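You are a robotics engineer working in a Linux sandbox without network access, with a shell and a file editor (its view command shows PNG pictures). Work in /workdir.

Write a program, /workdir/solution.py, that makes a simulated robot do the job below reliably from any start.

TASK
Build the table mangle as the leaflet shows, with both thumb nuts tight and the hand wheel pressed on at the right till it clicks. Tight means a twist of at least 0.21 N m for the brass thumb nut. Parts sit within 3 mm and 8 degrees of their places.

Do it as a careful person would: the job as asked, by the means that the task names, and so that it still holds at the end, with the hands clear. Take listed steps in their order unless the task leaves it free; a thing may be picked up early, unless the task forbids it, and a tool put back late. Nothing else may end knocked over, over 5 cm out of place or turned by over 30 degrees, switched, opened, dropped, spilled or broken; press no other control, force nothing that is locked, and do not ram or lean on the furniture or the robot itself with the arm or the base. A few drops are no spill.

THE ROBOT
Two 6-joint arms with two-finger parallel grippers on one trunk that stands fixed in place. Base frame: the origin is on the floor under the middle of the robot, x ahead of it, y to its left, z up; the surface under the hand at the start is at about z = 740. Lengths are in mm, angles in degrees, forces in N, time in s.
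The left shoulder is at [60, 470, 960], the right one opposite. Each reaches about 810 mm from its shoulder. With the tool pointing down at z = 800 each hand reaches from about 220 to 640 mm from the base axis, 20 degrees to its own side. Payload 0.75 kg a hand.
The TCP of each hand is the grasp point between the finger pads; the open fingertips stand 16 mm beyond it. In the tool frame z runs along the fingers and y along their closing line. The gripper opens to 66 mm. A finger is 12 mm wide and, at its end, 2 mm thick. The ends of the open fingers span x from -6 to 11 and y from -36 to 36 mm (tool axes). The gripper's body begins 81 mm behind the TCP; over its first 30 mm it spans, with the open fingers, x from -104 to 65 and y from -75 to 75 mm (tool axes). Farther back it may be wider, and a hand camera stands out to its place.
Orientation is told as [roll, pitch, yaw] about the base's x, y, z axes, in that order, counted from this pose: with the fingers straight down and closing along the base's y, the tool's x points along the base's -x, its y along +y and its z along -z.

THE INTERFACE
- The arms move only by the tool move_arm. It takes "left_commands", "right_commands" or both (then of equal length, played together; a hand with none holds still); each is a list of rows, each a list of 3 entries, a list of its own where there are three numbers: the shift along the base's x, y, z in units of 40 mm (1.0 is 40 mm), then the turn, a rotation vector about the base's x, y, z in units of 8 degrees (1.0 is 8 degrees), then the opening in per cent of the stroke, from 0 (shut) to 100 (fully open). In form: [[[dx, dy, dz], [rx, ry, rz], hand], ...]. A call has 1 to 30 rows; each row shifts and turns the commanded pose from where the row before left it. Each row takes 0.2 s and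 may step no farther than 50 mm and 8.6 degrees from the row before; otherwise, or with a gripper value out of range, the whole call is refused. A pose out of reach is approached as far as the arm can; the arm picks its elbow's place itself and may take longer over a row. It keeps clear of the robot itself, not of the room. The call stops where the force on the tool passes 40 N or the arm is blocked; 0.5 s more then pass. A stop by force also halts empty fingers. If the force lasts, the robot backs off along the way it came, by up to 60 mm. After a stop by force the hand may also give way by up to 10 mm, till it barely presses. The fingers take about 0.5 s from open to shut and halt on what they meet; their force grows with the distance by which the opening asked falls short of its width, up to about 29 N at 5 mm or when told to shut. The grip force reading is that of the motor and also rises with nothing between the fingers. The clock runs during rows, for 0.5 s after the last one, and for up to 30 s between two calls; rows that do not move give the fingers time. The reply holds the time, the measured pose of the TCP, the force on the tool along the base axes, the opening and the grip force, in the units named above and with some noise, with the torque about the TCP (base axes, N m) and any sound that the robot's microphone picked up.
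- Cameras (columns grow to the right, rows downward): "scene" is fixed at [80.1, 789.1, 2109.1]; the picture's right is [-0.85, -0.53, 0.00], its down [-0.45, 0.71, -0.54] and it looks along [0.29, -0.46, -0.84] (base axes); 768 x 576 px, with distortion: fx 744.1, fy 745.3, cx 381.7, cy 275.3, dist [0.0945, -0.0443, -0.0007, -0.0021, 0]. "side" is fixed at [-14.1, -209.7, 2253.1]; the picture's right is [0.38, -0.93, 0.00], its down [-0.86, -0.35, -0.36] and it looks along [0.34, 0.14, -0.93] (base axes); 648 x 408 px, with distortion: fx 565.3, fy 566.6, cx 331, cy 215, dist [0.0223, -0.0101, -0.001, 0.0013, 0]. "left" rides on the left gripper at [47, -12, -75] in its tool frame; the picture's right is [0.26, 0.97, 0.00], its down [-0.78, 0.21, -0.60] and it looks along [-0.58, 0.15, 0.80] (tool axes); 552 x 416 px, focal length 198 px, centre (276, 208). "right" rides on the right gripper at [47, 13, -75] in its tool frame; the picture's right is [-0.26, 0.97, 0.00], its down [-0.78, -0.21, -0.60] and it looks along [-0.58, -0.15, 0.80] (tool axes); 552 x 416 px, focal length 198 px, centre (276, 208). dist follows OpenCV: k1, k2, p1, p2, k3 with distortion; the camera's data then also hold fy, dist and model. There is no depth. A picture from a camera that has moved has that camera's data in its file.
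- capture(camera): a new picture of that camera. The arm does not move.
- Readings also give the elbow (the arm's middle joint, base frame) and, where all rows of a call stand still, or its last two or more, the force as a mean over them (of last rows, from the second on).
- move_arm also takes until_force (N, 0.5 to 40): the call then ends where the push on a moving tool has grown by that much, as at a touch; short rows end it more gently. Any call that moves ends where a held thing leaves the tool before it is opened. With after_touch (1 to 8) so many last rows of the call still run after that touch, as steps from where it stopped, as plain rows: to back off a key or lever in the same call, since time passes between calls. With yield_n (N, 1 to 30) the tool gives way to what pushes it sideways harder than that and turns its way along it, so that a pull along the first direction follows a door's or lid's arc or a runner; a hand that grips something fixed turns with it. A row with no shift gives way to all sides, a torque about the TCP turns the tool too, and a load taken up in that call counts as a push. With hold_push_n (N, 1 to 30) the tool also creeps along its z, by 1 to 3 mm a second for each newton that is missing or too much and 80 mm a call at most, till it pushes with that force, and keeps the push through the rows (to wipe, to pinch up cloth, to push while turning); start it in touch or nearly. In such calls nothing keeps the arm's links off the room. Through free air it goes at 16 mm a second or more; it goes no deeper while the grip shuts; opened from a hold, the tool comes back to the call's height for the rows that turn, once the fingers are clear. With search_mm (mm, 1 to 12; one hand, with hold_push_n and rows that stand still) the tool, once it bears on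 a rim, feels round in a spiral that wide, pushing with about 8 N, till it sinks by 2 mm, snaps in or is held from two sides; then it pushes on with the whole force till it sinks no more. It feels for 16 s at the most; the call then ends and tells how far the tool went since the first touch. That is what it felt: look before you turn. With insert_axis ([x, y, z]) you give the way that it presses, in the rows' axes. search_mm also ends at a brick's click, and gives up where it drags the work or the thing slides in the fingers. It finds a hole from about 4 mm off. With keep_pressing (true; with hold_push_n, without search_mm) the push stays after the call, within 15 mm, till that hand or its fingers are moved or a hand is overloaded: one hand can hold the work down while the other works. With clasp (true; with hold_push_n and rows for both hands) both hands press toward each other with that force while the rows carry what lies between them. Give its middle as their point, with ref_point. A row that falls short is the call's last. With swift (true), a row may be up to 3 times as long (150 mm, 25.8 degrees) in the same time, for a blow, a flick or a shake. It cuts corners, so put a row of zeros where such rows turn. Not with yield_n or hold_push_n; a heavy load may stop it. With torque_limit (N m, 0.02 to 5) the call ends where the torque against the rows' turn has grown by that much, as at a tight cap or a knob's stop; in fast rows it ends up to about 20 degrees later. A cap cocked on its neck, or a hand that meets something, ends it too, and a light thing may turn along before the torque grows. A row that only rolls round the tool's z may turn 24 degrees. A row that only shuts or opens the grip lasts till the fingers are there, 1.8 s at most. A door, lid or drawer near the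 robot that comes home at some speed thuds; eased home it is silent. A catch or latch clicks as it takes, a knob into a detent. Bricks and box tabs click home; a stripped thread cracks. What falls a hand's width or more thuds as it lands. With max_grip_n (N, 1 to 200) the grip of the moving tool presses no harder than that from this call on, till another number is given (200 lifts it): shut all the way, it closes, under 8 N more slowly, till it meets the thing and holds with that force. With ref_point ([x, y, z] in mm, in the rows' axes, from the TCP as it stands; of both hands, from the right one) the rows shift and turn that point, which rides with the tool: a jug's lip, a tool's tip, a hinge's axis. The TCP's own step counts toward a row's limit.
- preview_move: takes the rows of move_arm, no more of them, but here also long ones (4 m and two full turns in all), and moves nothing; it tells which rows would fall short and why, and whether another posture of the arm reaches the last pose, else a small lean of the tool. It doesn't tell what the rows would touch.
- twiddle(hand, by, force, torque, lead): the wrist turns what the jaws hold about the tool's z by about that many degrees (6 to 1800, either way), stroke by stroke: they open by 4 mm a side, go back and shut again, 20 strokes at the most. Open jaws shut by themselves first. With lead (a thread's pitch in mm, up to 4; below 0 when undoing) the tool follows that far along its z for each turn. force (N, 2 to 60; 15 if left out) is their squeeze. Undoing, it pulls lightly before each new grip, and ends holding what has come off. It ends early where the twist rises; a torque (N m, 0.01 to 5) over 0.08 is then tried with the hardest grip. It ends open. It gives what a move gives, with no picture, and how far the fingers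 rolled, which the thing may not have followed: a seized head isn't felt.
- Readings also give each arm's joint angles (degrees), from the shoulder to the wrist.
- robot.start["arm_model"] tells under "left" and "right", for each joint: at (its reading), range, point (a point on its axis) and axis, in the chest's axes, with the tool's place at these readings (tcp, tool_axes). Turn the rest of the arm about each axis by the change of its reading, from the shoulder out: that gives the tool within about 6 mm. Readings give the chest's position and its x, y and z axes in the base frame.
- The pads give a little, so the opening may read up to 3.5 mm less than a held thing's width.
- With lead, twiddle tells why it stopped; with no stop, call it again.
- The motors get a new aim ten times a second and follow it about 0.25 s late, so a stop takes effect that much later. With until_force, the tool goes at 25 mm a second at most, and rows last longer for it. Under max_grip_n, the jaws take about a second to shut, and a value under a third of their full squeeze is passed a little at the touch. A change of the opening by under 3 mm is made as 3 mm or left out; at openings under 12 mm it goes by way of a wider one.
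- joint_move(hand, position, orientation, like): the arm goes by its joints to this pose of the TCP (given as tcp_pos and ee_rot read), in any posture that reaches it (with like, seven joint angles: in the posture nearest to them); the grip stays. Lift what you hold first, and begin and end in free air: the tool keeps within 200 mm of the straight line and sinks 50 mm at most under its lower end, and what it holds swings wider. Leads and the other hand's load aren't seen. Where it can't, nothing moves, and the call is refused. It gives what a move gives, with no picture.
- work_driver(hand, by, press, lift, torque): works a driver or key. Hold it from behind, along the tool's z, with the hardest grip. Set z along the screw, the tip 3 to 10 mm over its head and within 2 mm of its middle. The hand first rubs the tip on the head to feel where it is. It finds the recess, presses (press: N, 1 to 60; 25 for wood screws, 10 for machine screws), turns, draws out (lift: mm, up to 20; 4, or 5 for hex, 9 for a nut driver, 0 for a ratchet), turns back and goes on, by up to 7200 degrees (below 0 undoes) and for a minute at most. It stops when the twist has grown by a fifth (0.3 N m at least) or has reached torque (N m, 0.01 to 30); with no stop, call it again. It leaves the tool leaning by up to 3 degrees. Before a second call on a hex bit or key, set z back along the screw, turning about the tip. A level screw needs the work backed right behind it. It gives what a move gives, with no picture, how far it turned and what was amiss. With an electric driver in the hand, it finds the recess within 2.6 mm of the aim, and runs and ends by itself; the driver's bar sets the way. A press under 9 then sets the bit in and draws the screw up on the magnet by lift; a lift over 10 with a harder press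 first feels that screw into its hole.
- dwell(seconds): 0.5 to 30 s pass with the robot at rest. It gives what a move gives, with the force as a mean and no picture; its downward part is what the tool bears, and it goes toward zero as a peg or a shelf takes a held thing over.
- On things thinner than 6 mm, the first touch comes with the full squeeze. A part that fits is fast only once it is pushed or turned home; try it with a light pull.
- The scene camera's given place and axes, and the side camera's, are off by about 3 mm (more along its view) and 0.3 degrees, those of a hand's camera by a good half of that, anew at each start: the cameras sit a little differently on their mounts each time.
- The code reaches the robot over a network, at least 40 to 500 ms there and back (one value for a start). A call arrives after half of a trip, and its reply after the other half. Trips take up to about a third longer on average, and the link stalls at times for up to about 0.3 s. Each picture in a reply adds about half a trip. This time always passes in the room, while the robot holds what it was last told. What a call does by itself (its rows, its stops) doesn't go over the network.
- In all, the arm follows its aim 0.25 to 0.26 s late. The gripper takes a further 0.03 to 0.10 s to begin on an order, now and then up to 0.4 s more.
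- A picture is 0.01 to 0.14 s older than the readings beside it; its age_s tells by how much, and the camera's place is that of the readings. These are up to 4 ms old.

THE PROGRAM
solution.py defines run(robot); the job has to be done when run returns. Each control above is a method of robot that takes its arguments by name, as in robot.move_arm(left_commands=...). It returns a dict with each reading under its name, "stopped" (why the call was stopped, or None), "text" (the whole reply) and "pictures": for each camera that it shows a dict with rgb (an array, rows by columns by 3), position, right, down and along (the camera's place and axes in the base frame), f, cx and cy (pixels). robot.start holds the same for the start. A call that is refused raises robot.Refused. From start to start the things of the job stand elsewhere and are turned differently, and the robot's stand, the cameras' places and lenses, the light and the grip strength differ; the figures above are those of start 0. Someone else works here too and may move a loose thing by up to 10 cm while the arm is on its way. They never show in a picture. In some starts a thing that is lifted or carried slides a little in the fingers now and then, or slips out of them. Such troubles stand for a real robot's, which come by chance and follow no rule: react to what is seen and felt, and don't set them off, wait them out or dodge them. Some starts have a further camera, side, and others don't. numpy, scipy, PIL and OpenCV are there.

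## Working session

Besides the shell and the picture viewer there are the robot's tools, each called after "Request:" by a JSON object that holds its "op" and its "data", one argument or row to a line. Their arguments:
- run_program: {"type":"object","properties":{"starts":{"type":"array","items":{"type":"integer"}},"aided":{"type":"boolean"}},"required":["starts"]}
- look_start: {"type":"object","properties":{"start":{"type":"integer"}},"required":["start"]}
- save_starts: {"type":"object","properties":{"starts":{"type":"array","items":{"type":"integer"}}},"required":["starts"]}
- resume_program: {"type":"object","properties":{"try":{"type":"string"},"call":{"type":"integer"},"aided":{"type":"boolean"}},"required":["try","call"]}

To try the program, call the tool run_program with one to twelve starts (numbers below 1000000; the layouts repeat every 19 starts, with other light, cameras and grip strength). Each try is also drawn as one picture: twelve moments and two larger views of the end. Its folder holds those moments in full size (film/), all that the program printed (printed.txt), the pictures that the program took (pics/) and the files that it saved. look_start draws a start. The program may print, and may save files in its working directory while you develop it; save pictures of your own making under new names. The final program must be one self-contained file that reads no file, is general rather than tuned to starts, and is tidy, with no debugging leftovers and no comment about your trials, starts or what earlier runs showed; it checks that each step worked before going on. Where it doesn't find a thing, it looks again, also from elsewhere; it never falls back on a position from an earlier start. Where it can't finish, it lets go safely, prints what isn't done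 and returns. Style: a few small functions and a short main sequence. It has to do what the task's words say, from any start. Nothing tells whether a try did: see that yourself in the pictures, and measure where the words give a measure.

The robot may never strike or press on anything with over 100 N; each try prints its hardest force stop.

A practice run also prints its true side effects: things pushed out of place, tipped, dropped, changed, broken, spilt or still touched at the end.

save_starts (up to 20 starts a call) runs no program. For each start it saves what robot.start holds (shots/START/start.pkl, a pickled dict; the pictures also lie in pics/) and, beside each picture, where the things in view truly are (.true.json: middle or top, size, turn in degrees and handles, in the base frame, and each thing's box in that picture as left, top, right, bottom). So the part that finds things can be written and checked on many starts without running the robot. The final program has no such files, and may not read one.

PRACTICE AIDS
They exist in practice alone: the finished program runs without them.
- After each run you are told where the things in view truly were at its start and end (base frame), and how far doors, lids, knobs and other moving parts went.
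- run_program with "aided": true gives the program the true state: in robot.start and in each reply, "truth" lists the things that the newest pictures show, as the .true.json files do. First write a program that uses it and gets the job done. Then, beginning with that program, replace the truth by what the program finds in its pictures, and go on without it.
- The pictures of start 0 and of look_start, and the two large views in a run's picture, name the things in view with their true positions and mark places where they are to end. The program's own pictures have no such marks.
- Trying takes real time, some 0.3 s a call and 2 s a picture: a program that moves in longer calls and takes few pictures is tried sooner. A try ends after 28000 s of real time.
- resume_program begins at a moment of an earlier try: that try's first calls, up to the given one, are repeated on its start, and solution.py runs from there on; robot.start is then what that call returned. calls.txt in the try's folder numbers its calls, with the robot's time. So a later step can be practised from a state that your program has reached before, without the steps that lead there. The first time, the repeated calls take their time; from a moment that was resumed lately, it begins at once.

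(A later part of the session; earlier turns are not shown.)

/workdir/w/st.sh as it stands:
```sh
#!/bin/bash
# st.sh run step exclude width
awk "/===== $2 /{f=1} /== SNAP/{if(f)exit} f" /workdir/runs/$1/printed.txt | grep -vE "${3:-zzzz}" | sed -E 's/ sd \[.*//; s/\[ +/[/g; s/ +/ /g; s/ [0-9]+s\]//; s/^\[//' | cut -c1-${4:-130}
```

View /tmp/a.jpg

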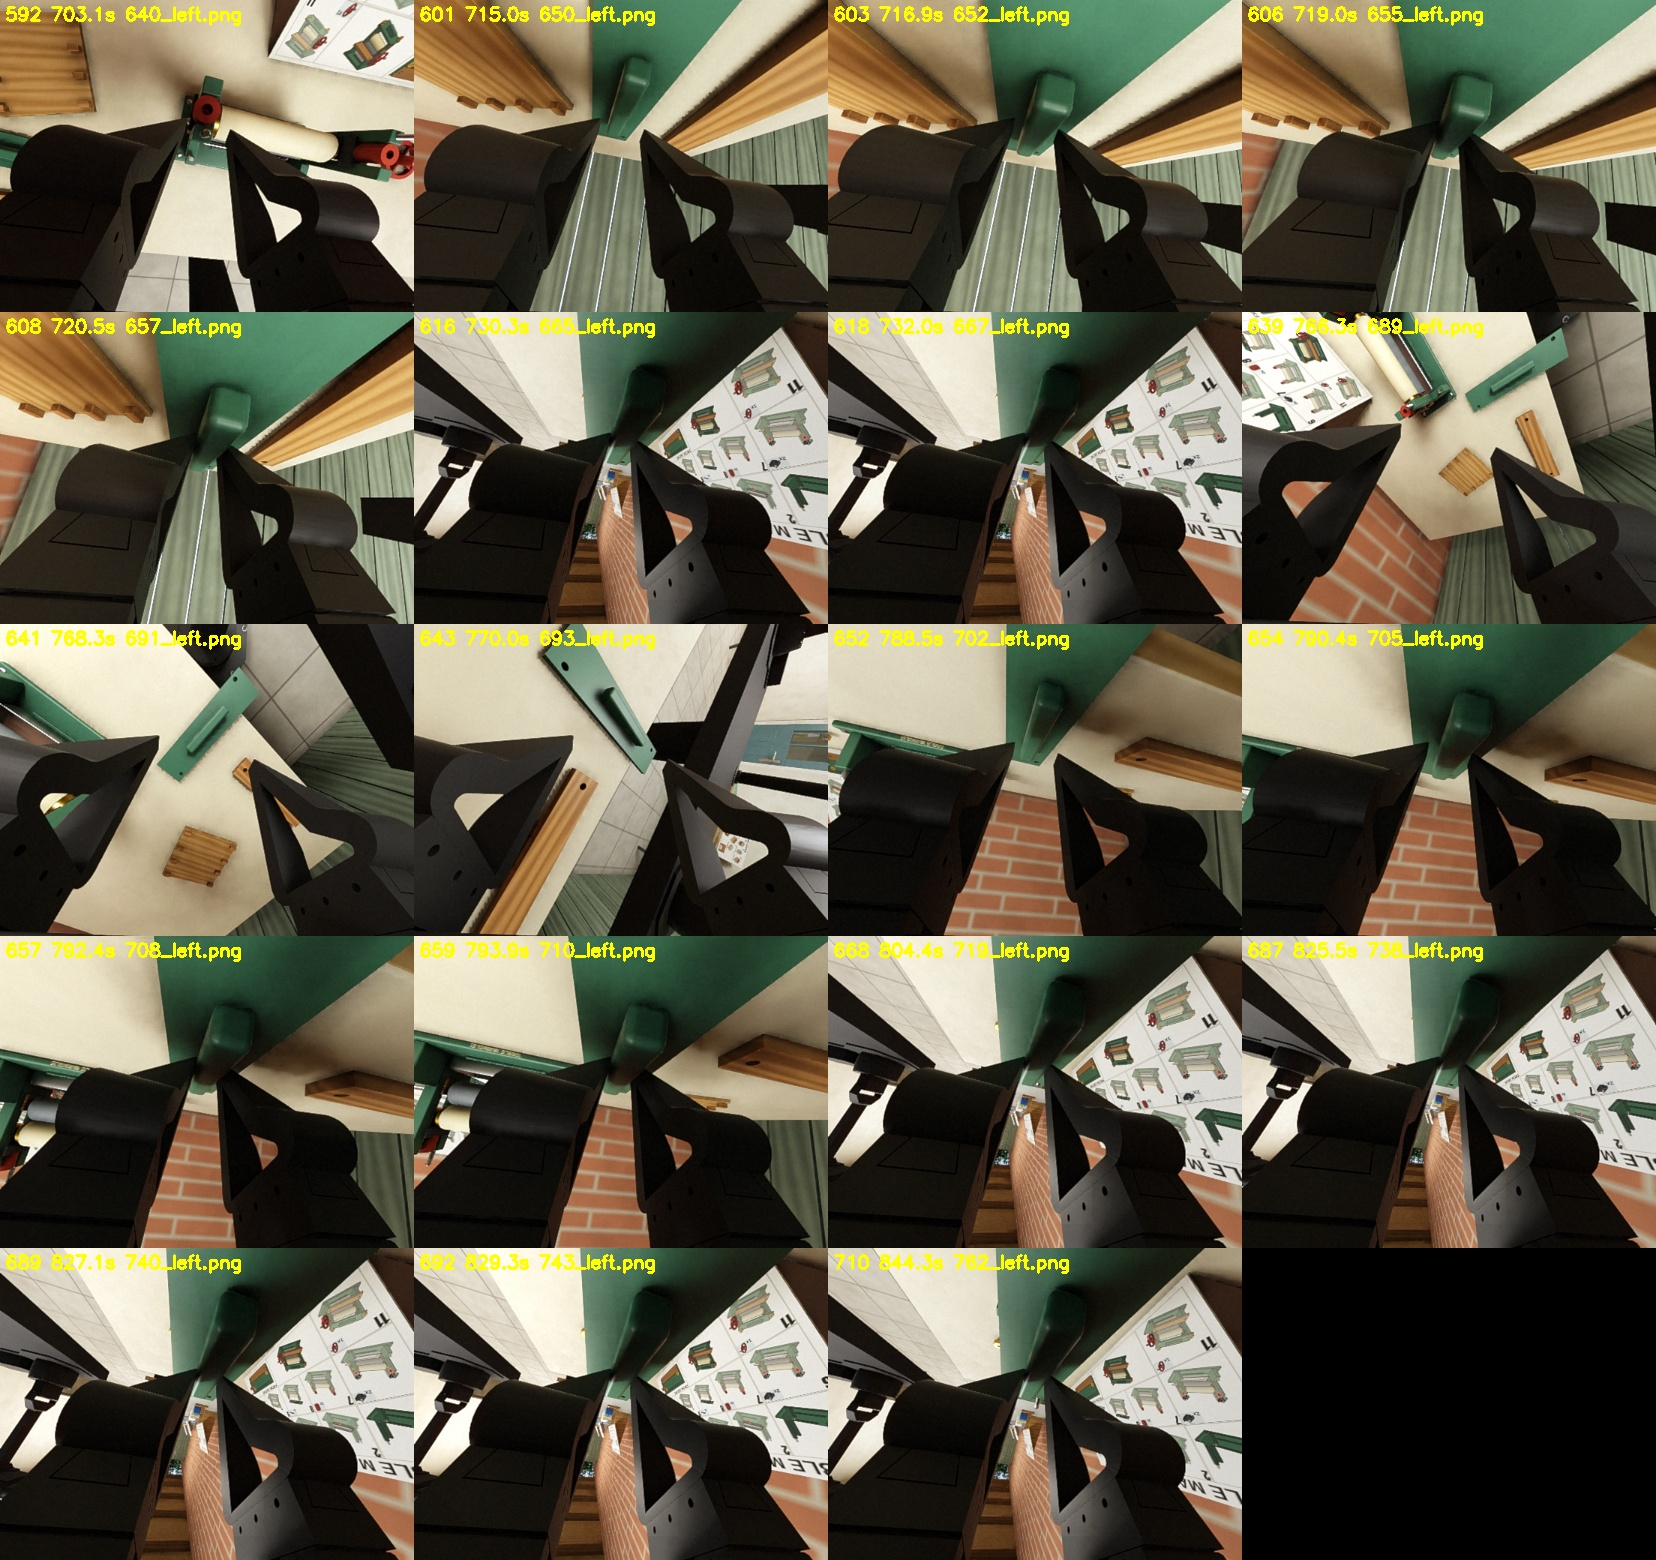

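```bash
cd /workdir && w/go.sh "SKIP=list(range(9)); LAST=9"; sed -n 1,154p src/e_vision.py; sed -n 229,300p src/e_vision.py
```

```text
2393 lines
# ---------------------------------------------------------------- seeing

# Colours beside the table's: centre and spread of log(R/G), log(B/G) and log(G). Tin mirrors the room, in several tones.
COLOURS = {'green': ((-0.52, -0.16, -1.0), (0.22, 0.2, 1.0)),
           'red': ((1.1, -0.13, -1.7), (0.5, 0.35, 1.5)),
           'wood': ((0.37, -0.46, -1.1), (0.19, 0.24, 1.3)),
           'brass': ((0.36, -1.22, -0.8), (0.38, 0.4, 1.3)),
           'black': ((-0.02, 0.1, -1.8), (0.15, 0.18, 0.75)),
           'grey': ((-0.05, 0.13, -0.9), (0.1, 0.09, 0.55)),
           'tin': ((-0.06, 0.17, -0.05), (0.1, 0.055, 0.7),
                   (0.04, 0.09, -0.9), (0.13, 0.09, 0.4),
                   (0.24, -0.07, -1.1), (0.07, 0.1, 0.45))}
Tracing = collections.namedtuple('Tracing', 'points normals inner')


def sample(image, pixels):
    """Interpolated values at an array of pixel rows."""
    return cv2.remap(image, pixels.astype(np.float32), None, cv2.INTER_LINEAR, borderMode=cv2.BORDER_REPLICATE)


class Camera:
    """A hand camera at a pose of the tool, with the fingers before it."""

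    def __init__(self, arm, tool):
        self.focal, self.centre, self.in_tool, self.width = arm.focal, arm.centre, arm.camera_in_tool(), arm.width
        self.pose = tool @ self.in_tool

    def tool(self):
        return self.pose @ inv(self.in_tool)

    def eye(self):
        return self.pose[:3, 3]

    def pixels(self, points):
        local = carry(inv(self.pose), points)
        return self.focal * local[..., :2] / np.maximum(local[..., 2:], 1e-3) + self.centre

    def rays(self, pixels):
        """Rays of unit depth through the pixels."""
        return np.c_[(pixels - self.centre) / self.focal, np.ones(len(pixels))] @ self.pose[:3, :3].T

    def shows(self, points, others=()):
        """Which points lie in the picture, hidden neither by the hand nor by other bodies."""
        pixels = self.pixels(points)
        seen = (pixels > 4).all(1) & (pixels < 2 * self.centre - [5, 28]).all(1)
        for body in [Body(FINGER, T) for T in finger_poses(self.tool(), self.width)] + list(others):
            i = np.flatnonzero(seen)
            rays, to = points[i] - self.eye(), body.middle() - self.eye()
            i = i[norm(np.cross(unit(rays), to), axis=1) < body.shape.radius]
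            if len(i):
                seen[i] = body.cast(self.eye(), points[i] - self.eye())[0] > 0.995
        return seen


def camera_pose(picture):
    T = shift(*picture['position'])
    T[:3, :3] = Rotation.from_matrix(np.transpose([picture[k] for k in ('right', 'down', 'along')])).as_matrix()
    return T


class View(Camera):
    """A picture of a hand camera."""

    def __init__(self, arm, picture):
        super().__init__(arm, arm.tool())
        self.hand, self.q, self.rgb = arm.hand, arm.q, np.float32(picture['rgb'])
        self.as_read = inv(forward(self.hand, self.q)) @ camera_pose(picture)
        self.pose = arm.drift @ self.pose_with(arm.errors)
        self.tones, self.shares = None, {}

    def pose_with(self, errors):
        """The camera's pose, given the arm's errors: those of the joints, the camera's mount and the base."""
        return shift(*errors[12:]) @ forward(self.hand, self.q + errors[:6]) @ self.as_read @ pose_of(errors[6:12])

    def balance(self, table, usual):
        """Takes the table's colour in this picture as the measure for all colours."""
        spots = carry(table, np.array(list(itertools.product(range(-220, 160, 8), range(-450, 450, 8), [0]))))
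        logs = np.log(cv2.GaussianBlur(self.rgb, (0, 0), 0.6) + 6)
        tones = np.dstack([logs[..., 0] - logs[..., 1], logs[..., 2] - logs[..., 1], logs[..., 1]])
        found = sample(tones, np.vstack([self.pixels(spots[self.shows(spots)]), self.centre])[None])[0]
        found = found[found[:, 2] > np.percentile(found[:, 2], 90) - 0.4]
        level = np.median(found, axis=0) if len(found) > 100 else np.zeros(3)
        if usual is not None:
            level = np.r_[usual[:2], level[2] if abs(level - usual)[:2].max() < 0.05 and len(found) > 100 else usual[2]]
        self.tones = np.float32(tones - level)
        return level

    def share(self, colour):
        """How much each pixel looks like the colour, from 0 to 1."""
        if colour not in self.shares:
            tones = np.float32(COLOURS[colour]).reshape(-1, 2, 3)
            off = np.min([(((self.tones - centre) / spread) ** 2).sum(2) for centre, spread in tones], axis=0)
            self.shares[colour] = 1 / (1 + off ** 3 / 8)
        return self.shares[colour]


def outline(view, body, others, reach):
    """Edge samples that the view should show: model points, pixels, outward normals, inner colours."""
    shape, eye = body.shape, view.eye()
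    if isinstance(shape, Tracing):
        points, normals, inner = (column[view.shows(carry(body.pose, shape.points), others)] for column in shape)
        return points, view.pixels(carry(body.pose, points)), normals, inner
    sight = carry(inv(body.pose), eye[None]) - shape.points
    a, b = (sight * shape.face_a).sum(1) > 0, (sight * shape.face_b).sum(1) > 0
    i = np.flatnonzero((a != b) | (a & b & shape.sharp))
    points = carry(body.pose, shape.points[i])
    depth = (points - eye) @ view.pose[:3, 2]
    keep = (depth > 20) & (body.cast(eye, points - eye)[0] > 1 - 0.4 / norm(points - eye, axis=1))
    i, points, depth = i[keep], points[keep], depth[keep, None]
    pixels = view.pixels(points)
    normals = unit(view.pixels(points + shape.along[i] @ body.pose[:3, :3].T * 0.1) - pixels)[:, ::-1] * [1, -1]
    (t1, c1, n1), (t2, c2, n2) = (body.cast(eye, view.rays(pixels + s * normals)) for s in (1.2, -1.2))
    jump = abs(np.minimum(t1, 999) - np.minimum(t2, 999)) > 0.07 * depth[:, 0]
    keep = (c1 != c2) | jump | ((c1 != '') & ((n1 * n2).sum(1) < 0.85)) | (shape.edge_colour[i] == 'hole')
    normals[t1 < t2] *= -1
    inner = np.where(c1 == c2, '', np.where(t1 < t2, c1, c2))
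    for s in (-min(reach, 3) - 1, 0, 2):
        keep[keep] = view.shows((eye + depth * view.rays(pixels + s * normals))[keep], others)
    i = i[keep]
    out, rim = unit(shape.face_a[i] + shape.face_b[i]), unit(np.cross(shape.along[i], sight[i]))
    out = np.where((a != b)[i, None], rim * np.sign((rim * out).sum(1, keepdims=True)), out)
    points = shape.cores[i] + shape.rounding[i] * out
    return points, view.pixels(carry(body.pose, points)), normals[keep], inner[keep]


def find_edges(view, pixels, normals, inner, reach):
    """Distance along each normal to the edge in the picture, and whether there is one.

    Far-reaching searches go by the colour inside, near ones by any change."""
    steps = np.arange(-reach - 1, reach + 1.01, 0.5)
    lines = pixels[:, None] + steps[:, None] * normals[:, None]
    profile = sample(view.rgb, lines)
    strength = norm(profile[:, 2:] - profile[:, :-2], axis=2) / np.sqrt(4 * profile.mean((1, 2)) + 1)[:, None]
    if reach > 3:
        strength[inner == ''] = 0
        for colour in set(inner) & set(COLOURS):
            share = sample(view.share(colour), lines[inner == colour])
            strength[inner == colour] = 4 * (share[:, :-2] - share[:, 2:])
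    steps = steps[1:-1]
    best = np.clip((strength * np.exp(-0.5 * (steps / reach) ** 2)).argmax(1), 1, len(steps) - 2)
    a, b, c = (strength[np.arange(len(best)), best + k] for k in (-1, 0, 1))
    offset = steps[best] + 0.25 * np.clip((a - c) / np.minimum(a - 2 * b + c, -1e-6), -2, 2)
    return offset, (b >= a) & (b >= c) & (b > 0.4)


def trace(view, body, others):
    """The body's edges just as the view shows them; they can stand for its shape while it moves little before the camera."""
    points, pixels, normals, inner = outline(view, body, others, 2)
    offset, found = find_edges(view, pixels, normals, inner, 2)
    depth = carry(inv(view.pose) @ body.pose, points)[:, 2:]
    points = carry(inv(body.pose), view.eye() + depth * view.rays(pixels + offset[:, None] * normals))
    return Tracing(points[found], normals[found], inner[found])


def cautious_fit(body, views, others, usual, wide, pivot, reaches=(3, 2, 2)):
    """A fit within the usual doubt, unless one within the wide doubt is clearly better."""
    near, far = Fit(body, views, others, usual, pivot, reaches), best_fit(body, views, others, wide, pivot, reaches)
    return far if far.score > 1.15 * near.score and far.met > 1.15 * near.met + 6 else near


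def cover(body, view, doubt, random):
    """The camera's pose, up to far off the view's, at which the body's outline encloses its colour best."""
    colour, steps = body.shape.colours[0], np.zeros((1, 6))
    points, _, normals, inner = outline(view, body, [], 3)
    chosen = random.permutation(np.flatnonzero(inner == colour))[:200]
    if len(chosen) < 20:
        return view.pose
    points, normals = carry(inv(view.pose) @ body.pose, points[chosen]), normals[chosen]
    for scale, blur, keep in ((1, 5, 100), (0.3, 3.5, 40), (0.15, 2.5, 15), (0.07, 1.5, 1)):
        steps = steps[random.integers(len(steps), size=3000)] + random.normal(size=(3000, 6)) * doubt * scale
        share, pixels = cv2.GaussianBlur(view.share(colour), (0, 0), blur), view.pixels(carry(view.pose @ pose_of(steps), points))
        merit = (sample(share, pixels - blur * normals) - sample(share, pixels + blur * normals)).mean(1)
        steps = steps[np.argsort(0.002 * ((steps / doubt) ** 2).sum(1) - merit)[:keep]]
    return view.pose @ inv(pose_of(steps[0]))


def inner_shares(view, pixels, normals, inner):
    """How much the pixels just within an outline have the colours that they should."""
    within = (pixels - 1.3 * normals)[None]
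    return np.concatenate([[], *(sample(view.share(colour), within[:, inner == colour])[0] for colour in set(inner) & set(COLOURS))])


def evidence(body, view, others):
    """How many more of the body's edges and colours the view shows than chance would."""
    points, *edges = outline(view, body, others, 2)
    if not len(points):
        return 0
    offset, found = find_edges(view, *edges, 2)
    return (found & (abs(offset) < 1.3)).sum() - 0.35 * len(points) + (inner_shares(view, *edges) - 0.5).sum()


def plan_view(shape, rest):
    """Points on top of the resting shape that have its main colour, and points around it."""
    body, corners = Body(shape, rest), carry(rest, shape.corners)
    low, high = corners.min(0), corners.max(0)
    spacing, margin = np.prod((high - low)[:2]) ** 0.5 / 8, 0.3 * high[2] + 2
    axes = [np.arange(a - margin - spacing, b + margin + 2 * spacing, spacing) for a, b in zip(low[:2], high[:2])]
    grid = np.array(list(itertools.product(*[a - a.mean() + m for a, m in zip(axes, (low + high) / 2)], [0])))
    eye = np.array([0, 0, 1e5])
    depth, colour, _ = body.cast(eye, grid - eye)
    distance = norm(grid[:, None] - grid[colour != ''], axis=2).min(1)
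    inside = colour == shape.colours[0]
    ring = grid[(distance > margin + spacing / 2) & (distance <= margin + 1.5 * spacing)]
    return eye + depth[inside, None] * (grid[inside] - eye), ring + [0, 0, high[2] / 2]


def spot(view, shape, rest, places, others):
    """Poses on the table at which the resting shape would cover its colour best, with that measure."""
    share, (inside, ring) = view.share(shape.colours[0]), plan_view(shape, rest)
    anchor = inside[norm(inside - inside.mean(0), axis=1).argmin()]
    places = places + [0, 0, anchor[2]]
    places = places[sample(share, view.pixels(places)) > 0.4]
    places = places[view.shows(places, others)]
    for body in others:
        places = places[body.shape.gap(carry(inv(body.pose), places), 10) > 6]
    if not len(places):
        return []
    turns = turn(Z, np.arange(0, 360, min(15, 500 / shape.radius))) @ shift(*-anchor)
    scores = np.array([sample(share, view.pixels(places[:, None] + carry(T, inside))).mean(1)
                       - sample(share, view.pixels(places[:, None] + carry(T, ring))).mean(1) for T in turns])
    found = []
    while len(found) < 3 and scores.max() > 0.25:
        k, i = np.unravel_index(scores.argmax(), scores.shape)
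        found.append((scores[k, i], shift(*places[i]) @ turns[k] @ rest))
        scores[:, norm(places - places[i], axis=1) < shape.radius] = 0
    return found
```

Request:
{"op": "run_program", "data": {
  "starts": [179]
}}

```text
start 179: the program ran to its end; ended at 282 s after 208 calls; force stops 0; side effects: none; picture: runs/081_start179/film.png
truly, at the start (base frame, mm): drip pan middle [433.0, -221.0, 752.0], turned -102.0 degrees; wooden bearing middle [464.0, 304.0, 753.0], turned -99.0 degrees; pressure block middle [474.0, 86.0, 754.0], turned -73.0 degrees; rubber buffer middle [360.0, -33.0, 752.0], turned -60.0 degrees; wooden bearing middle [410.0, 84.0, 753.0], turned -70.0 degrees; pressure block middle [448.0, -4.0, 754.0], turned -101.0 degrees; rubber buffer middle [549.0, -61.0, 752.0], turned -103.0 degrees; grey roller middle [672.0, 455.0, 768.0], turned -163.0 degrees; cream roller middle [587.0, 444.0, 768.0], turned 17.0 degrees; top bar middle [481.0, 458.0, 753.0], turned -94.0 degrees; feed board middle [389.0, 467.0, 746.0], turned -88.0 degrees; brass thumb nut middle [606.0, -125.0, 748.0], turned -55.0 degrees; brass thumb nut middle [510.0, -163.0, 748.0], turned -86.0 degrees; hand wheel middle [620.0, -290.0, 757.0], turned -113.0 degrees
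truly, at the end (base frame, mm): drip pan middle [433.0, -221.0, 752.0], turned -102.0 degrees; wooden bearing middle [464.0, 304.0, 753.0], turned -99.0 degrees; pressure block middle [474.0, 86.0, 754.0], turned -73.0 degrees; rubber buffer middle [360.0, -33.0, 752.0], turned -60.0 degrees; wooden bearing middle [410.0, 84.0, 753.0], turned -70.0 degrees; pressure block middle [448.0, -4.0, 754.0], turned -101.0 degrees; rubber buffer middle [549.0, -61.0, 752.0], turned -103.0 degrees; grey roller middle [672.0, 455.0, 768.0], turned -163.0 degrees; cream roller middle [587.0, 444.0, 768.0], turned 17.0 degrees; top bar middle [590.0, 99.0, 920.0], turned 90.0 degrees; feed board middle [389.0, 467.0, 746.0], turned -88.0 degrees; brass thumb nut middle [606.0, -125.0, 748.0], turned -55.0 degrees; brass thumb nut middle [510.0, -163.0, 748.0], turned -86.0 degrees; hand wheel middle [620.0, -290.0, 757.0], turned -113.0 degrees; mangle leaflet middle [861.0, -112.0, 873.0], turned -84.0 degrees; roller rest middle [627.0, 456.0, 748.0], turned -73.0 degrees
```

```bash
cd /workdir && w/st.sh 081_start179 9 'search|slide|nudge|approach|settle|glide' 150 | head -50
```

```text
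101 ===== 9 top bar 0
101 take:l c0.7 w16 t42 az86v L27 z0
106 loose top bar left 0.24 56 [0.4 -2. 1.1 0.1 -0.1 -1. ]
the top bar was not where it had been
115 flat top bar left 0.75 401 [0.9 11.8 -0.9 0.2 -0. 3.2]
115 propped top bar left 0.80 477 [0. 0. -0. 0. -0. 0.]
115 merits [377, 56, 73, 107] 369 524 [461.1 547.8 752. ] [461. 547.8 752. ]
115 take:l c0.7 w16 t42 az86v L31 z1
124 loose top bar left 0.79 185 [-0. -0.8 -1.3 -0.2 0.3 0. ]
126 loose top bar left 0.69 134 [-0. -0.4 0.3 -0. 0.1 0.1]
128 width 15.5 16.0 32.8 [-0.8 0.5 0.3 0.1 0. 0.3]
129 held top bar left 0.54 78 [0.1 -0.2 0.1 0. 0. 0.2]
131 held top bar left 0.80 94 [-0. -0. -0. -0. -0. 0.1]
131 put:l c1.7 w16 t42 az-91v L11 z167
133 EVENT None stopped (left hand): the held thing left the tool; the commanded pose is now the measured one
the left arm was stopped (left hand): the held thing left the tool; the commanded pose is now the measured one
the top bar slipped out of the fingers
145 flat top bar left 0.75 382 [-2.9 -6.8 -1.1 0. 0.1 -1.3]
145 propped top bar left 0.80 367 [0. 0. -0. -0. -0. -0.]
145 merits [326, 14, 51, 54] 330 496 [457.4 546.9 751.9] [457.4 546.9 751.8]
145 take:l c0.7 w16 t42 az85v L32 z0
155 loose top bar left 0.76 179 [0. -1.3 -1. -0.1 0.2 -0.1]
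157 loose top bar left 0.62 123 [-0.2 0.2 0.1 -0. 0.1 0.1]
159 width 15.5 16.0 33.0 [0.3 0.1 -0.2 -0.1 -0.1 0. ]
160 held top bar left 0.52 76 [0. -0. 0. 0. 0. -0.]
162 held top bar left 0.80 94 [-0. 0. 0. 0.1 -0.1 0. ]
162 put:l c1.7 w16 t42 az-90v L13 z167
171 held top bar left 0.72 83 [-0. -0.1 0. -0. -0.1 0.1]
171 frame left 0.00 0 [0. 0. 0. 0. 0. 0.]
173 held top bar left 0.70 81 [0. -0. 0. -0. -0. 0.]
173 frame left 0.00 0 [0. 0. 0. 0. 0. 0.]
204 held top bar left 0.65 73 [4.8 -0.1 4.8 0.7 0.3 -0.2]
204 frame left 0.57 28 [0.1 -0.3 0.4 0. 0. -0.1]
204 misfit [1.7 3.3]
208 frame left 0.62 95 [-0.1 -0.1 0. -0. -0. 0.1]
208 seat top bar left 0.70 156 [-0.1 0.1 0.6 0. -1. 0. ]
208 enough 0.45
```

```bash
cd /workdir && ls && ls src w | head -100 && wc -l src/*.py && ls runs | tail -30
```

```text
__pycache__
dev0.py
pics
runs
shots
solution.py
src
start0
w
src:
a_geo.py
b_kin.py
c_shape.py
d_models.py
e_vision.py
f_arm.py
g_parts.py
h_cell.py
i_plan.py
j_find.py
k_hand.py
l_fasten.py
l_rest.py
m_job.py

w:
F.py
P.py
S.py
__pycache__
absent.py
allframes.py
an1.py
blk.py
buf.py
build.py
c.png
c2.png
cal1.pkl
cal1.py
cal2.py
cal_042_start22.pkl
cal_042_start28.pkl
cal_042_start32.pkl
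cal_044_start44.pkl
cal_044_start45.pkl
caltest.py
carve.py
cfg_aside.py
cl.py
col.pkl
col.py
cur.py
d1.py
d2.py
d3.py
d4.py
d5.py
dims.py
drop.py
ds.py
dump.py
ed.py
fake.py
ff2.py
ff3.pkl
ff3.py
final_077.py
fitframe.py
fm_l.png
fm_r.png
frames.pkl
geo.py
go.sh
hooks.py
job.py
kc.py
kfit.py
kin.py
lagdata.py
layouts.pkl
layouts.py
lib.py
lint.py
m0.png
m1.png
m2.png
m3.png
nutlib.py
o1.txt
o2.txt
out.sh
p1.py
p2.py
p_drive.py
p_path.py
p_search.py
p_views.py
panexp.py
pantruth.py
patch1.py
pics.py
pl.py
present.py
recal.py
refit.py
round.py
round2.py
    76 src/a_geo.py
    71 src/b_kin.py
   121 src/c_shape.py
    64 src/d_models.py
   300 src/e_vision.py
   175 src/f_arm.py
   139 src/g_parts.py
   254 src/h_cell.py
   216 src/i_plan.py
   164 src/j_find.py
   471 src/k_hand.py
    98 src/l_fasten.py
    63 src/l_rest.py
    53 src/m_job.py
  2265 total
075_start165
075_start166
075_start167
075_start168
075_start169
076_start159
076_start161
076_start166
076_start167
077_start170
077_start171
077_start172
077_start173
077_start174
077_start175
077_start176
077_start177
077_start178
077_start179
077_start180
077_start181
078_start166
078_start176
078_start177
079_start166
079_start176
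079_start177
080_start176
080_start177
081_start179
```

```bash
cd /workdir && cat src/k_hand.py
```

```text
# ---------------------------------------------------------------- taking and placing

# How far a part may be off, in the tool's axes: as the pads shut on it, while it stays put, and when it slides.
PINCHED, HELD = np.array([0.25, 0.7, 0.25, 1, 0.3, 1]), np.array([0.15, 0.2, 0.15, 0.4, 0.3, 0.4])
SLIPPED = np.array([3, 0.4, 3, 1, 7, 1])
# The same in the base's axes: as the other hand offers it, and as it is held before the frame.
OFFERED, LENGTHWISE = np.array([2.5, 2.5, 2.5, 1.2, 1.2, 1.2]), np.array([1.5, 4, 1.5, 0.8, 0.8, 0.8])
PADS = shift(PAD, 0, 6)


def sight_loose(cell, arm, part, first):
    """Corrects the pose of a part that is about to be taken; returns how it has moved."""
    view, giver, before = cell.look(arm), cell.holder(part), part.pose
    screens, pivot = cell.screens(arm, part), shift(*part.middle())
    if not first:
        fit = Fit(part, [view], screens, (OFFERED if giver else LYING) / 2, pivot)
    elif giver:
        fit = best_fit(part, [view], screens, OFFERED, pivot)
    else:
        fit = fit_lying(part, part.pose, [view], screens, ROUGHLY_LYING)
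    NOTE('loose', part, view, fit)
    if fit.score < (0.45 if first else 0.25) * part.clearness or norm(fit.body.middle() - part.middle()) > 8:
        if not giver:
            part.lose()
        raise Trouble(f'the {part.name} was not where it had been')
    part.pose = fit.pose
    return part.pose @ inv(before)


def retrace(part, view, screens):
    part.tracing = Body(trace(view, part, screens), part.in_tool)


def sight_pinched(cell, arm):
    """Measures how the shut fingers have lined the part up, and keeps its looks for later pictures."""
    part, view = arm.load, cell.look(arm)
    screens = cell.screens(arm, part)
    fit = Fit(part, [view], screens, PINCHED, view.tool() @ PADS)
    NOTE('held', part, view, fit)
    part.pose, part.in_tool = fit.pose, inv(view.tool()) @ fit.pose
    retrace(part, view, screens)


def find_swung(part, view, screens):
    """Looks for a held part that may have swung round between the pads; returns whether it was found."""
    pivot = view.tool() @ PADS
    bodies = [Body(part.shape, pivot @ turn(Y, a) @ inv(pivot) @ part.pose) for a in range(-60, 61, 15)]
    fit = max((best_fit(body, [view], screens, 1.3 * SLIPPED, pivot) for body in bodies), key=lambda fit: fit.score * fit.met)
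    if found := fit.score > 0.5 * part.clearness and fit.met > len(part.tracing.shape.points) / 2:
        part.pose, part.in_tool = fit.pose, inv(view.tool()) @ fit.pose
        retrace(part, view, screens)
    return found


def sight_held(cell, arm, at_frame=False):
    """Measures how the part has moved in the hand and, at the frame, where the hand truly is.

    Returns False if the part is not to be seen where it should be."""
    part, view, found = arm.load, cell.look(arm), True
    screens, traced = cell.screens(arm, part), Body(part.tracing.shape, view.tool() @ part.tracing.pose)
    if view.shows(carry(traced.pose, traced.shape.points), screens).sum() > 0.6 * len(traced.shape.points):
        fit = cautious_fit(traced, [view], screens, HELD, SLIPPED, view.tool() @ PADS, (3, 2, 1.5, 1.5))
        NOTE('held', part, view, fit)
        if fit.score > 0.25 * part.clearness:
            moved = PADS @ pose_of(fit.step) @ inv(PADS)
            part.in_tool, part.tracing.pose = moved @ part.in_tool, moved @ part.tracing.pose
        else:
            found = find_swung(part, view, screens)
    if at_frame:
        before = view.pose
        NOTE('frame', cell.frame, view, cell.register(view))
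        arm.drift = view.pose @ inv(before) @ arm.drift
    return found


def sight_from_aside(cell, arm):
    """Has the other hand's camera measure where a long load is, against the frame; it looks across the load's near end."""
    part, other = arm.load, cell.other(arm)
    points = carry(arm.load_pose(), part.shape.skin(8))
    points = points[(points.mean(0) - points)[:, 1] * SIDE[other.hand] > 0.6 * part.shape.radius]

    def askew(q):
        return abs(unit((other.tool(q) @ other.camera_in_tool())[:, :3, 3] - points.mean(0))[:, 1])

    with contextlib.suppress(NoWay):
        for _ in range(3):
            view = cell.go_look(other, points, (130, 190), askew, without=[part], steepest=50)
            NOTE('frame', cell.frame, view, cell.register(view))
            fit = best_fit(part, [view], cell.screens(other, part), LENGTHWISE, shift(*part.middle()))
            NOTE('aside', part, view, fit)
            if fit.score > 0.62 * part.clearness:
                part.in_tool = inv(arm.tool()) @ fit.pose
                break
    cell.park(other)


def grasp(cell, part, move):
    """Goes to the part, looks at it again and shuts the fingers on it."""
    arm, goal, part.pose = move.arm, move.way[-1] @ move.grip, part.same_as(part.pose, move.way[-1])
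    arm.set_fingers(move.width + WIDE)
    cell.travel(arm, arm.joints(goal @ shift(z=-BACK_OFF), move.bend))
    seen = sight_loose(cell, arm, part, True) @ goal
    if norm(step_between(goal, seen)) > 9:
        raise Trouble(f'the {part.name} lies otherwise than was thought')
    NOTE('settle', arm.settle(seen @ shift(z=-BACK_OFF), ROUGH))
    arm.glide(seen @ shift(z=-4))
    NOTE('glide', step_between(arm.tool(), seen @ shift(z=-4)))
    seen = sight_loose(cell, arm, part, False) @ seen
    NOTE('settle', arm.settle(seen))
    arm.set_fingers(0, max_grip_n=part.squeeze)
    NOTE('width', arm.width, move.width, arm.reply[arm.hand + '_grip_force'], step_between(arm.tool(), seen))
    if not -4 < arm.width - move.width < 3:
        arm.set_fingers(move.width + WIDE)
        arm.glide(arm.tool() @ shift(z=-BACK_OFF))
        raise Trouble(f'the fingers missed the {part.name}')
    part.pose = seen @ inv(move.grip)
    if giver := cell.holder(part):
        in_giver, giver.load = inv(giver.tool()) @ part.pose, None
        giver.read(arm.reply)
        part.pose = giver.tool() @ in_giver
    arm.load, part.in_tool, part.held_width = part, inv(arm.tool()) @ part.pose, move.width
    part.in_tool[1, 3] -= (part.in_tool @ move.grip)[1, 3]
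    sight_pinched(cell, arm)


def let_go(cell, arm, spare):
    """Opens the fingers and draws the hand back along them."""
    cell.things()
    part, arm.load = arm.load, None
    arm.drive([arm.q])
    arm.set_fingers(part.held_width + spare)
    arm.glide(arm.tool() @ shift(z=-BACK_OFF))


def take(cell, part, move):
    cell.park(cell.other(move.arm))
    grasp(cell, part, move)
    move.arm.glide(shift(z=30) @ move.arm.tool())
    sight_held(cell, move.arm)


def hand_over(cell, part, move):
    giver, taker = move.arm, move.taker.arm
    cell.park(taker)
    cell.travel(giver, giver.joints(move.way[-1] @ move.grip, move.bend))
    giver.settle(move.way[-1] @ move.grip, ROUGH)
    sight_held(cell, giver)
    width, part.pose = part.held_width, giver.load_pose()
    grasp(cell, part, move.taker._replace(way=[part.pose]))
    giver.set_fingers(width + WIDE)
    giver.glide(giver.tool() @ shift(z=-BACK_OFF))
    cell.park(giver)
    sight_held(cell, taker)


def lay(cell, part, move):
    arm = move.arm
    cell.travel(arm, arm.joints(move.way[0] @ move.grip, move.bend))
    sight_held(cell, arm)
    goal = move.way[-1] @ inv(part.in_tool)
    arm.glide(shift(z=6) @ goal)
    arm.glide(shift(z=-4) @ goal, 4)
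    NOTE('lay', step_between(goal, arm.tool()))
    let_go(cell, arm, WIDE)
    part.pose = move.way[-1]


def fetch(cell, part, ways):
    """Gets the part into a hand that can put it in; returns that move."""
    for _ in range(10):
        for lost in [lost for lost in cell.parts if lost.pose is None]:
            find_again(cell, lost)
        if part.shape in ROLLERS:
            bring_near(cell, part)
        move = route(cell, part, ways)[0]
        NOTE('move', move)
        if move.kind == 'put':
            return move
        {'take': take, 'pass': hand_over, 'lay': lay}[move.kind](cell, part, move)
    raise Trouble(f'no good grip on the {part.name}')


def misfit(part, pose, goal, axis):
    """How far a corner of the part at the pose is off the goal at most, across the axis and along it."""
    off = carry(pose, part.shape.corners) - carry(goal, part.shape.corners)
    return norm(np.cross(off, axis), axis=1).max(), abs(off @ axis).max()


def approach(arm, near, gate, axis):
    """Brings the load to the gate in small steps, so that the joints stay wound the same way.

    Returns the shift by which the arm has to be led to get there."""
    part, lead = arm.load, np.eye(4)
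    for gain, tolerance in zip((0.7, 0.4, 0.3, 0.2), np.array([0.6, 0.8, 1, 1.3]) * part.play):
        arm.glide(lead @ near @ inv(part.in_tool))
        for share in (0.4, 0.7, 1):
            arm.drive([arm.joints(lead @ stepped(near, share * step_between(near, gate)) @ inv(part.in_tool))])
        pose = arm.load_pose()
        NOTE('approach', step_between(gate, pose), lead[:3, 3])
        if misfit(part, pose, gate, axis)[0] < tolerance or arm.strain(arm.q) > MOST_STRAIN:
            break
        lead = shift(*np.clip(gain * (gate - pose)[:3, 3], -3, 3)) @ lead
    return lead


def nudge(arm, axis, hardest):
    """Stops steering and only pushes along the axis, ever harder; returns whether the hand got on."""
    start = arm.tool()
    for push in np.arange(1.5, hardest, 2.5):
        arm.drive([arm.joints(shift(*axis) @ arm.tool())], push=push * axis)
        NOTE('nudge', push, step_between(start, arm.tool()), arm.force)
        if (arm.tool() - start)[:3, 3] @ axis > 2:
            return True
    arm.drive([arm.q])
    return False


def slide(arm, start, end):
    """Steps the load along a line till it is at the end or stuck; returns how far it still has to go."""
    free, back = arm.force, step_between(end, start)
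    length, axis = norm(back[:3]), -unit(back[:3])
    aim = left = (end - arm.load_pose())[:3, 3] @ axis
    while left > 0.7:
        if left - aim < (3 if (free - arm.force) @ axis > 4 else 14):
            aim = min(aim, left + 2) - (min(8, left - 10) if 12 < left < length - 11 else 2)
            arm.drive([arm.joints(stepped(end, back * aim / length) @ inv(arm.load.in_tool))])
        elif nudge(arm, axis, 15 if 3 < left < length - 20 else 7 * (arm.load.play < 2)):
            off = (end - arm.load_pose())[:3, 3]
            aim = off @ axis
            end = shift(*aim * axis - off) @ end
        else:
            break
        left = (end - arm.load_pose())[:3, 3] @ axis
        NOTE('slide', round(left, 1), round(aim, 1), step_between(end, arm.load_pose()), arm.force - free)
    return left


def slide_in(cell, arm, gate, end):
    """Returns whether the load got to the end; for a bearing it will do to be well within its slot."""
    left = slide(arm, gate, end)
    if arm.load.shape is BEARING and left < (gate - end)[2, 3] - 25:
        end = shift(z=left) @ end
    elif left > 3.5:
        return False
    sight_held(cell, arm, at_frame=True)
    NOTE('misfit', np.array(misfit(arm.load, arm.load_pose(), end, unit((end - gate)[:3, 3]))))
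    return max(misfit(arm.load, arm.load_pose(), end, unit((end - gate)[:3, 3]))) < 6


def pushing(arm, force):
    """A level force with that component; what the waist cannot give of it comes from stretching the arm."""
    out = (arm.tool()[:3, 3] - shoulder(arm.hand)) * [1, 1, 0]
    excess = abs(np.cross(out, force)[2]) / 1000 / MOST_WAIST_TORQUE
    return force if excess < 1 else (force + out * (excess - 1) * (force @ force) / (out @ force)) / excess


def press_on(arm, gate, end):
    """Steps the load on, pushing ever harder where it is held up; returns whether it snapped in."""
    part, axis = arm.load, unit(end[:3, 3] - gate[:3, 3])
    arm.heard, depth, aim, push = '', 0, 0, 0
    for _ in range(90):
        aim = (depth if push else max(aim, depth)) + 1.3
        try:
            arm.drive([arm.joints(shift(*aim * axis) @ gate @ inv(part.in_tool))], push=pushing(arm, push * axis))
        except Stopped:
            push = min(push, 15)
        off = (arm.load_pose() - gate)[:3, 3]
        NOTE('press', push, round(aim, 1), off, arm.force, arm.heard)
        if arm.heard or depth < 12 and (push > 7 or norm(np.cross(off, axis)) > 3.5):
            break
        if off @ axis < aim - (0.9 if push else 2.5):
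            push = push + 1.5 if push < 37 else 15
        depth = max(depth, off @ axis)
    arm.drive([arm.q])
    return 'snap' in arm.heard


def withdraw(arm, to, axis):
    """Draws the load back along the axis, as far as the pose; returns whether it came free."""
    pose = arm.load_pose()
    depth = (pose - to)[:3, 3] @ axis
    return depth < 1 or slide(arm, shift(*20 * axis) @ pose, shift(*-depth * axis) @ pose) < 10


def check_grip(cell, part, move):
    found = move.arm.width < part.held_width + 3.5 and sight_held(cell, move.arm, at_frame=True)
    if not found or norm(step_between(move.grip, inv(part.in_tool)) / [7, 7, 7, 12, 12, 12]) > 1:
        raise Trouble(f'the {part.name} has shifted in the fingers')


def thread_pan(cell, pan, move, goal):
    """Steps the pan in between the cheeks; where a corner catches, it looks again and tries a little to the sides."""
    arm, hover = move.arm, move.way[0]
    axis = unit((goal - hover)[:3, 3])
    mouth = shift(*11 * axis) @ hover
    for side in (0, 0, 2, -2, 4, -4):
        check_grip(cell, pan, move)
        sight_from_aside(cell, arm)
        poses = shift(y=side) @ [stepped(mouth, share * step_between(mouth, goal)) for share in np.linspace(0, 1, 21)]
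        lead = approach(arm, shift(y=side) @ hover, poses[0], axis)
        for pose in poses[1:]:
            arm.drive([arm.joints(lead @ pose @ inv(pan.in_tool))])
            NOTE('thread', step_between(pose, arm.load_pose()), arm.width, arm.force)
            if norm((arm.load_pose() - pose)[:3, 3]) > 7.5:
                break
        else:
            return
        arm.glide(hover @ inv(pan.in_tool))
    raise Trouble(f'the {pan.name} does not go between the cheeks')


def feel_cheeks(cell, arm):
    """Leans the pan against each cheek in turn, to learn where it is: midway between, it is centred in the frame."""
    q, stops = arm.q, []
    sideways = unit(np.cross([0, 0, 1], arm.tool()[:3, 3] - shoulder(arm.hand)))
    for push in (-2.5, 2.5):
        arm.drive([q], pace=4, push=push * sideways)
        stops.append((inv(cell.frame.pose) @ arm.load_pose())[1, 3])
        NOTE('cheek', stops[-1], arm.force)
    arm.drive([q], pace=4)
    arm.load.in_tool = inv(arm.tool()) @ shift(y=-np.mean(stops)) @ arm.load_pose()


def lower(arm, gate, end, lead):
    """Steers the load down from the gate till it touches, at about the end's height; returns how far it is off the end."""
    free, height = arm.force[2], (gate - end)[2, 3]
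    for depth in np.arange(2, height + 7, 1.5):
        arm.drive([arm.joints(shift(z=-depth) @ lead @ gate @ inv(arm.load.in_tool))])
        lead = shift(*0.3 * (gate - arm.load_pose())[:2, 3]) @ lead
        NOTE('lower', depth, step_between(end, arm.load_pose()), arm.force[2] - free)
        if depth > height - 4 and arm.force[2] - free > 3.5:
            break
    NOTE('down', step_between(end, arm.load_pose()))
    return (arm.load_pose() - end)[:3, 3]


def insert_pan(cell, pan, move, near):
    """Sets the pan on the base, again and again till it is right on its place: nothing centres it."""
    arm, (_, gate, end) = move.arm, move.way
    thread_pan(cell, pan, move, near)
    for _ in range(9):
        check_grip(cell, pan, move)
        feel_cheeks(cell, arm)
        off = lower(arm, gate, end, approach(arm, near, gate, np.array([0, 0, -1])))
        if norm(off[:2]) < 1.4 and off[2] < 5 and sight_held(cell, arm):
            return
        arm.glide(gate @ inv(pan.in_tool), 4)
    raise Trouble(f'the {pan.name} does not come down on its place')


def insert(cell, part, move, near):
    """Brings the part along its way; where it catches at the gate, it looks again and tries a little to the sides."""
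    arm, (hover, gate, end) = move.arm, move.way
    check_grip(cell, part, move)
    if part.shape is BOARD:
        sight_from_aside(cell, arm)
    arm.settle(hover @ inv(part.in_tool), ROUGH, point=part.in_tool)
    arm.glide(near @ inv(part.in_tool), 2.5)
    axis = unit(end[:3, 3] - gate[:3, 3])
    across = unit(np.cross(axis, arm.tool()[:3, :3] @ SIGHT_LINE + [0.01, 0.02, 0]))
    for k, (depth, side) in enumerate(((0, 0), (0, 0), (0, 0), (1.5, 0), (-1.5, 0), (0, 1.5), (0, -1.5), (3, 0), (-3, 0))):
        check_grip(cell, part, move)
        if k == 1 and part.shape.radius > 100:
            sight_from_aside(cell, arm)
        aside = shift(*depth * np.cross(axis, across) + side * across)
        aside = approach(arm, aside @ near, aside @ gate, axis) @ aside
        with contextlib.suppress(Stopped):
            if press_on(arm, *aside @ [gate, end]) if part.shape is WHEEL else slide_in(cell, arm, *aside @ [gate, end]):
                return
        NOTE('poke')
        if not withdraw(arm, near, axis):
            return
    raise Trouble(f'the {part.name} does not go in')


def fit_seated(cell, view, part, seat):
    """Whether the view shows the part at the seat."""
    part.pose = part.same_as(seat, part.pose)
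    NOTE('frame', cell.frame, view, cell.register(view))
    screens = cell.screens(cell.arms[view.hand], part)
    fit = best_fit(part, [view], screens, np.array([1.5, 1.5, 2.5, 3, 3, 3]), shift(*part.middle()))
    NOTE('seat', part, view, fit)
    shares = inner_shares(view, *outline(view, fit.body, screens, 2)[1:])
    enough = max(0.75 - 1.6 * shares.sum() / (len(shares) + 1), 0.45)  # without its colour, the edges may be the frame's
    NOTE('enough', round(enough, 2))
    off = fit.step[:3] * ([1.4, 1.3, 0.8] if part.shape is PAN else 1)
    return fit.score > enough * part.clearness and norm(off) < 3.5 and norm(fit.step[3:]) < 8


def is_seated(cell, arm, part, seat):
    """Looks whether the part sits at the seat; if it does not seem so, again from elsewhere."""
    if fit_seated(cell, cell.look(arm), part, seat):
        return True
    points = carry(part.pose, part.shape.skin(5 + part.shape.radius / 10))
    views = (cell.go_look(arm, points, (130, 200), flattest=15, steepest=55) for _ in range(2))
    return any(fit_seated(cell, view, part, seat) for view in views)


def fell_in_place(cell, part, seat):
    """Looks whether a part that has gone missing just over its seat sits in it."""
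    if part.pose is None and norm((part.last_seen - seat[:3, 3])[:2]) < 60:
        part.pose = seat
        if is_seated(cell, arm_for(cell, seat[1, 3]), part, seat):
            return True
        part.pose = None
    return False


def lay_by_touch(cell, arm):
    """Lowers the load over the emptiest spot in reach till it touches the table, and lets go."""
    tools = cell.table.pose @ [shift(x, y, 25) for x in range(-200, -100, 30) for y in range(-500, 500, 30)] @ turn(Y, 180)
    tools = tools[np.minimum(*(leeway(arm.joints(shift(z=z) @ tools, 1)) for z in (0, 180))) > 3]
    tool = tools[gaps(FINGER, tools, cell.things(arm.load), 20, 150).argmax()]
    cell.park(cell.other(arm))
    cell.travel(arm, arm.joints(shift(z=180) @ tool, 1))
    with contextlib.suppress(Stopped):
        arm.glide(tool, until_force=12)
    let_go(cell, arm, STROKE)


def put_down(cell):
    """Lays what a hand holds on the table. That part has to be looked for anew, like one that has slipped out."""
    for attempt in range(4):
        if not (part := next((arm.load for arm in cell.arms.values() if arm.load), None)):
            return
        arm = cell.holder(part)
        try:
            arm.set_fingers(0)
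            if arm.width < max(part.held_width - 5, 1.2):
                print(f'the {part.name} slipped out of the fingers')
                part.pose, arm.load = arm.load_pose(), None
            elif attempt < 2:
                ways = [(3 * any_side, [shift(z=30) @ place, place])
                        for any_side in (False, True) for place in free_places(cell, part, any_side)[:16]]
                lay(cell, part, fetch(cell, part, ways))
            else:
                lay_by_touch(cell, arm)
            part.lose()
        except Trouble as trouble:
            print(trouble)


def put_in(cell, part, ways, seat):
    move = fetch(cell, part, ways)
    arm, (hover, gate, _) = move.arm, move.way
    near = stepped(gate, 11 * step_between(gate, hover) / norm(hover[:3, 3] - gate[:3, 3]))
    cell.travel(arm, arm.joints(hover @ move.grip, move.bend))
    (insert_pan if part.shape is PAN else insert)(cell, part, move, near)
    let_go(cell, arm, 22 if part.shape is PAN else NARROW)  # the pan needs room to tip flat
    if not is_seated(cell, arm, part, seat):
        if part.shape is not PAN:  # which lies on the base, if not quite on its place
            part.lose()
        raise Trouble(f'the {part.name} does not sit right')


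def mount(cell, part, ways, seat):
    """Puts the part in its seat; after any trouble on the way, it begins anew."""
    patience = 9
    while patience > 0:
        try:
            put_down(cell)
            if not fell_in_place(cell, part, seat):
                put_in(cell, part, ways, seat)
            part.seated = True
            return
        except Trouble as trouble:
            print(trouble)
            patience -= 3 if isinstance(trouble, Stopped) else 1
            if isinstance(trouble, NoWay) and part.pose is not None and not cell.holder(part):
                part.lose()
    raise Trouble(f'the {part.name} is not in its place')
```

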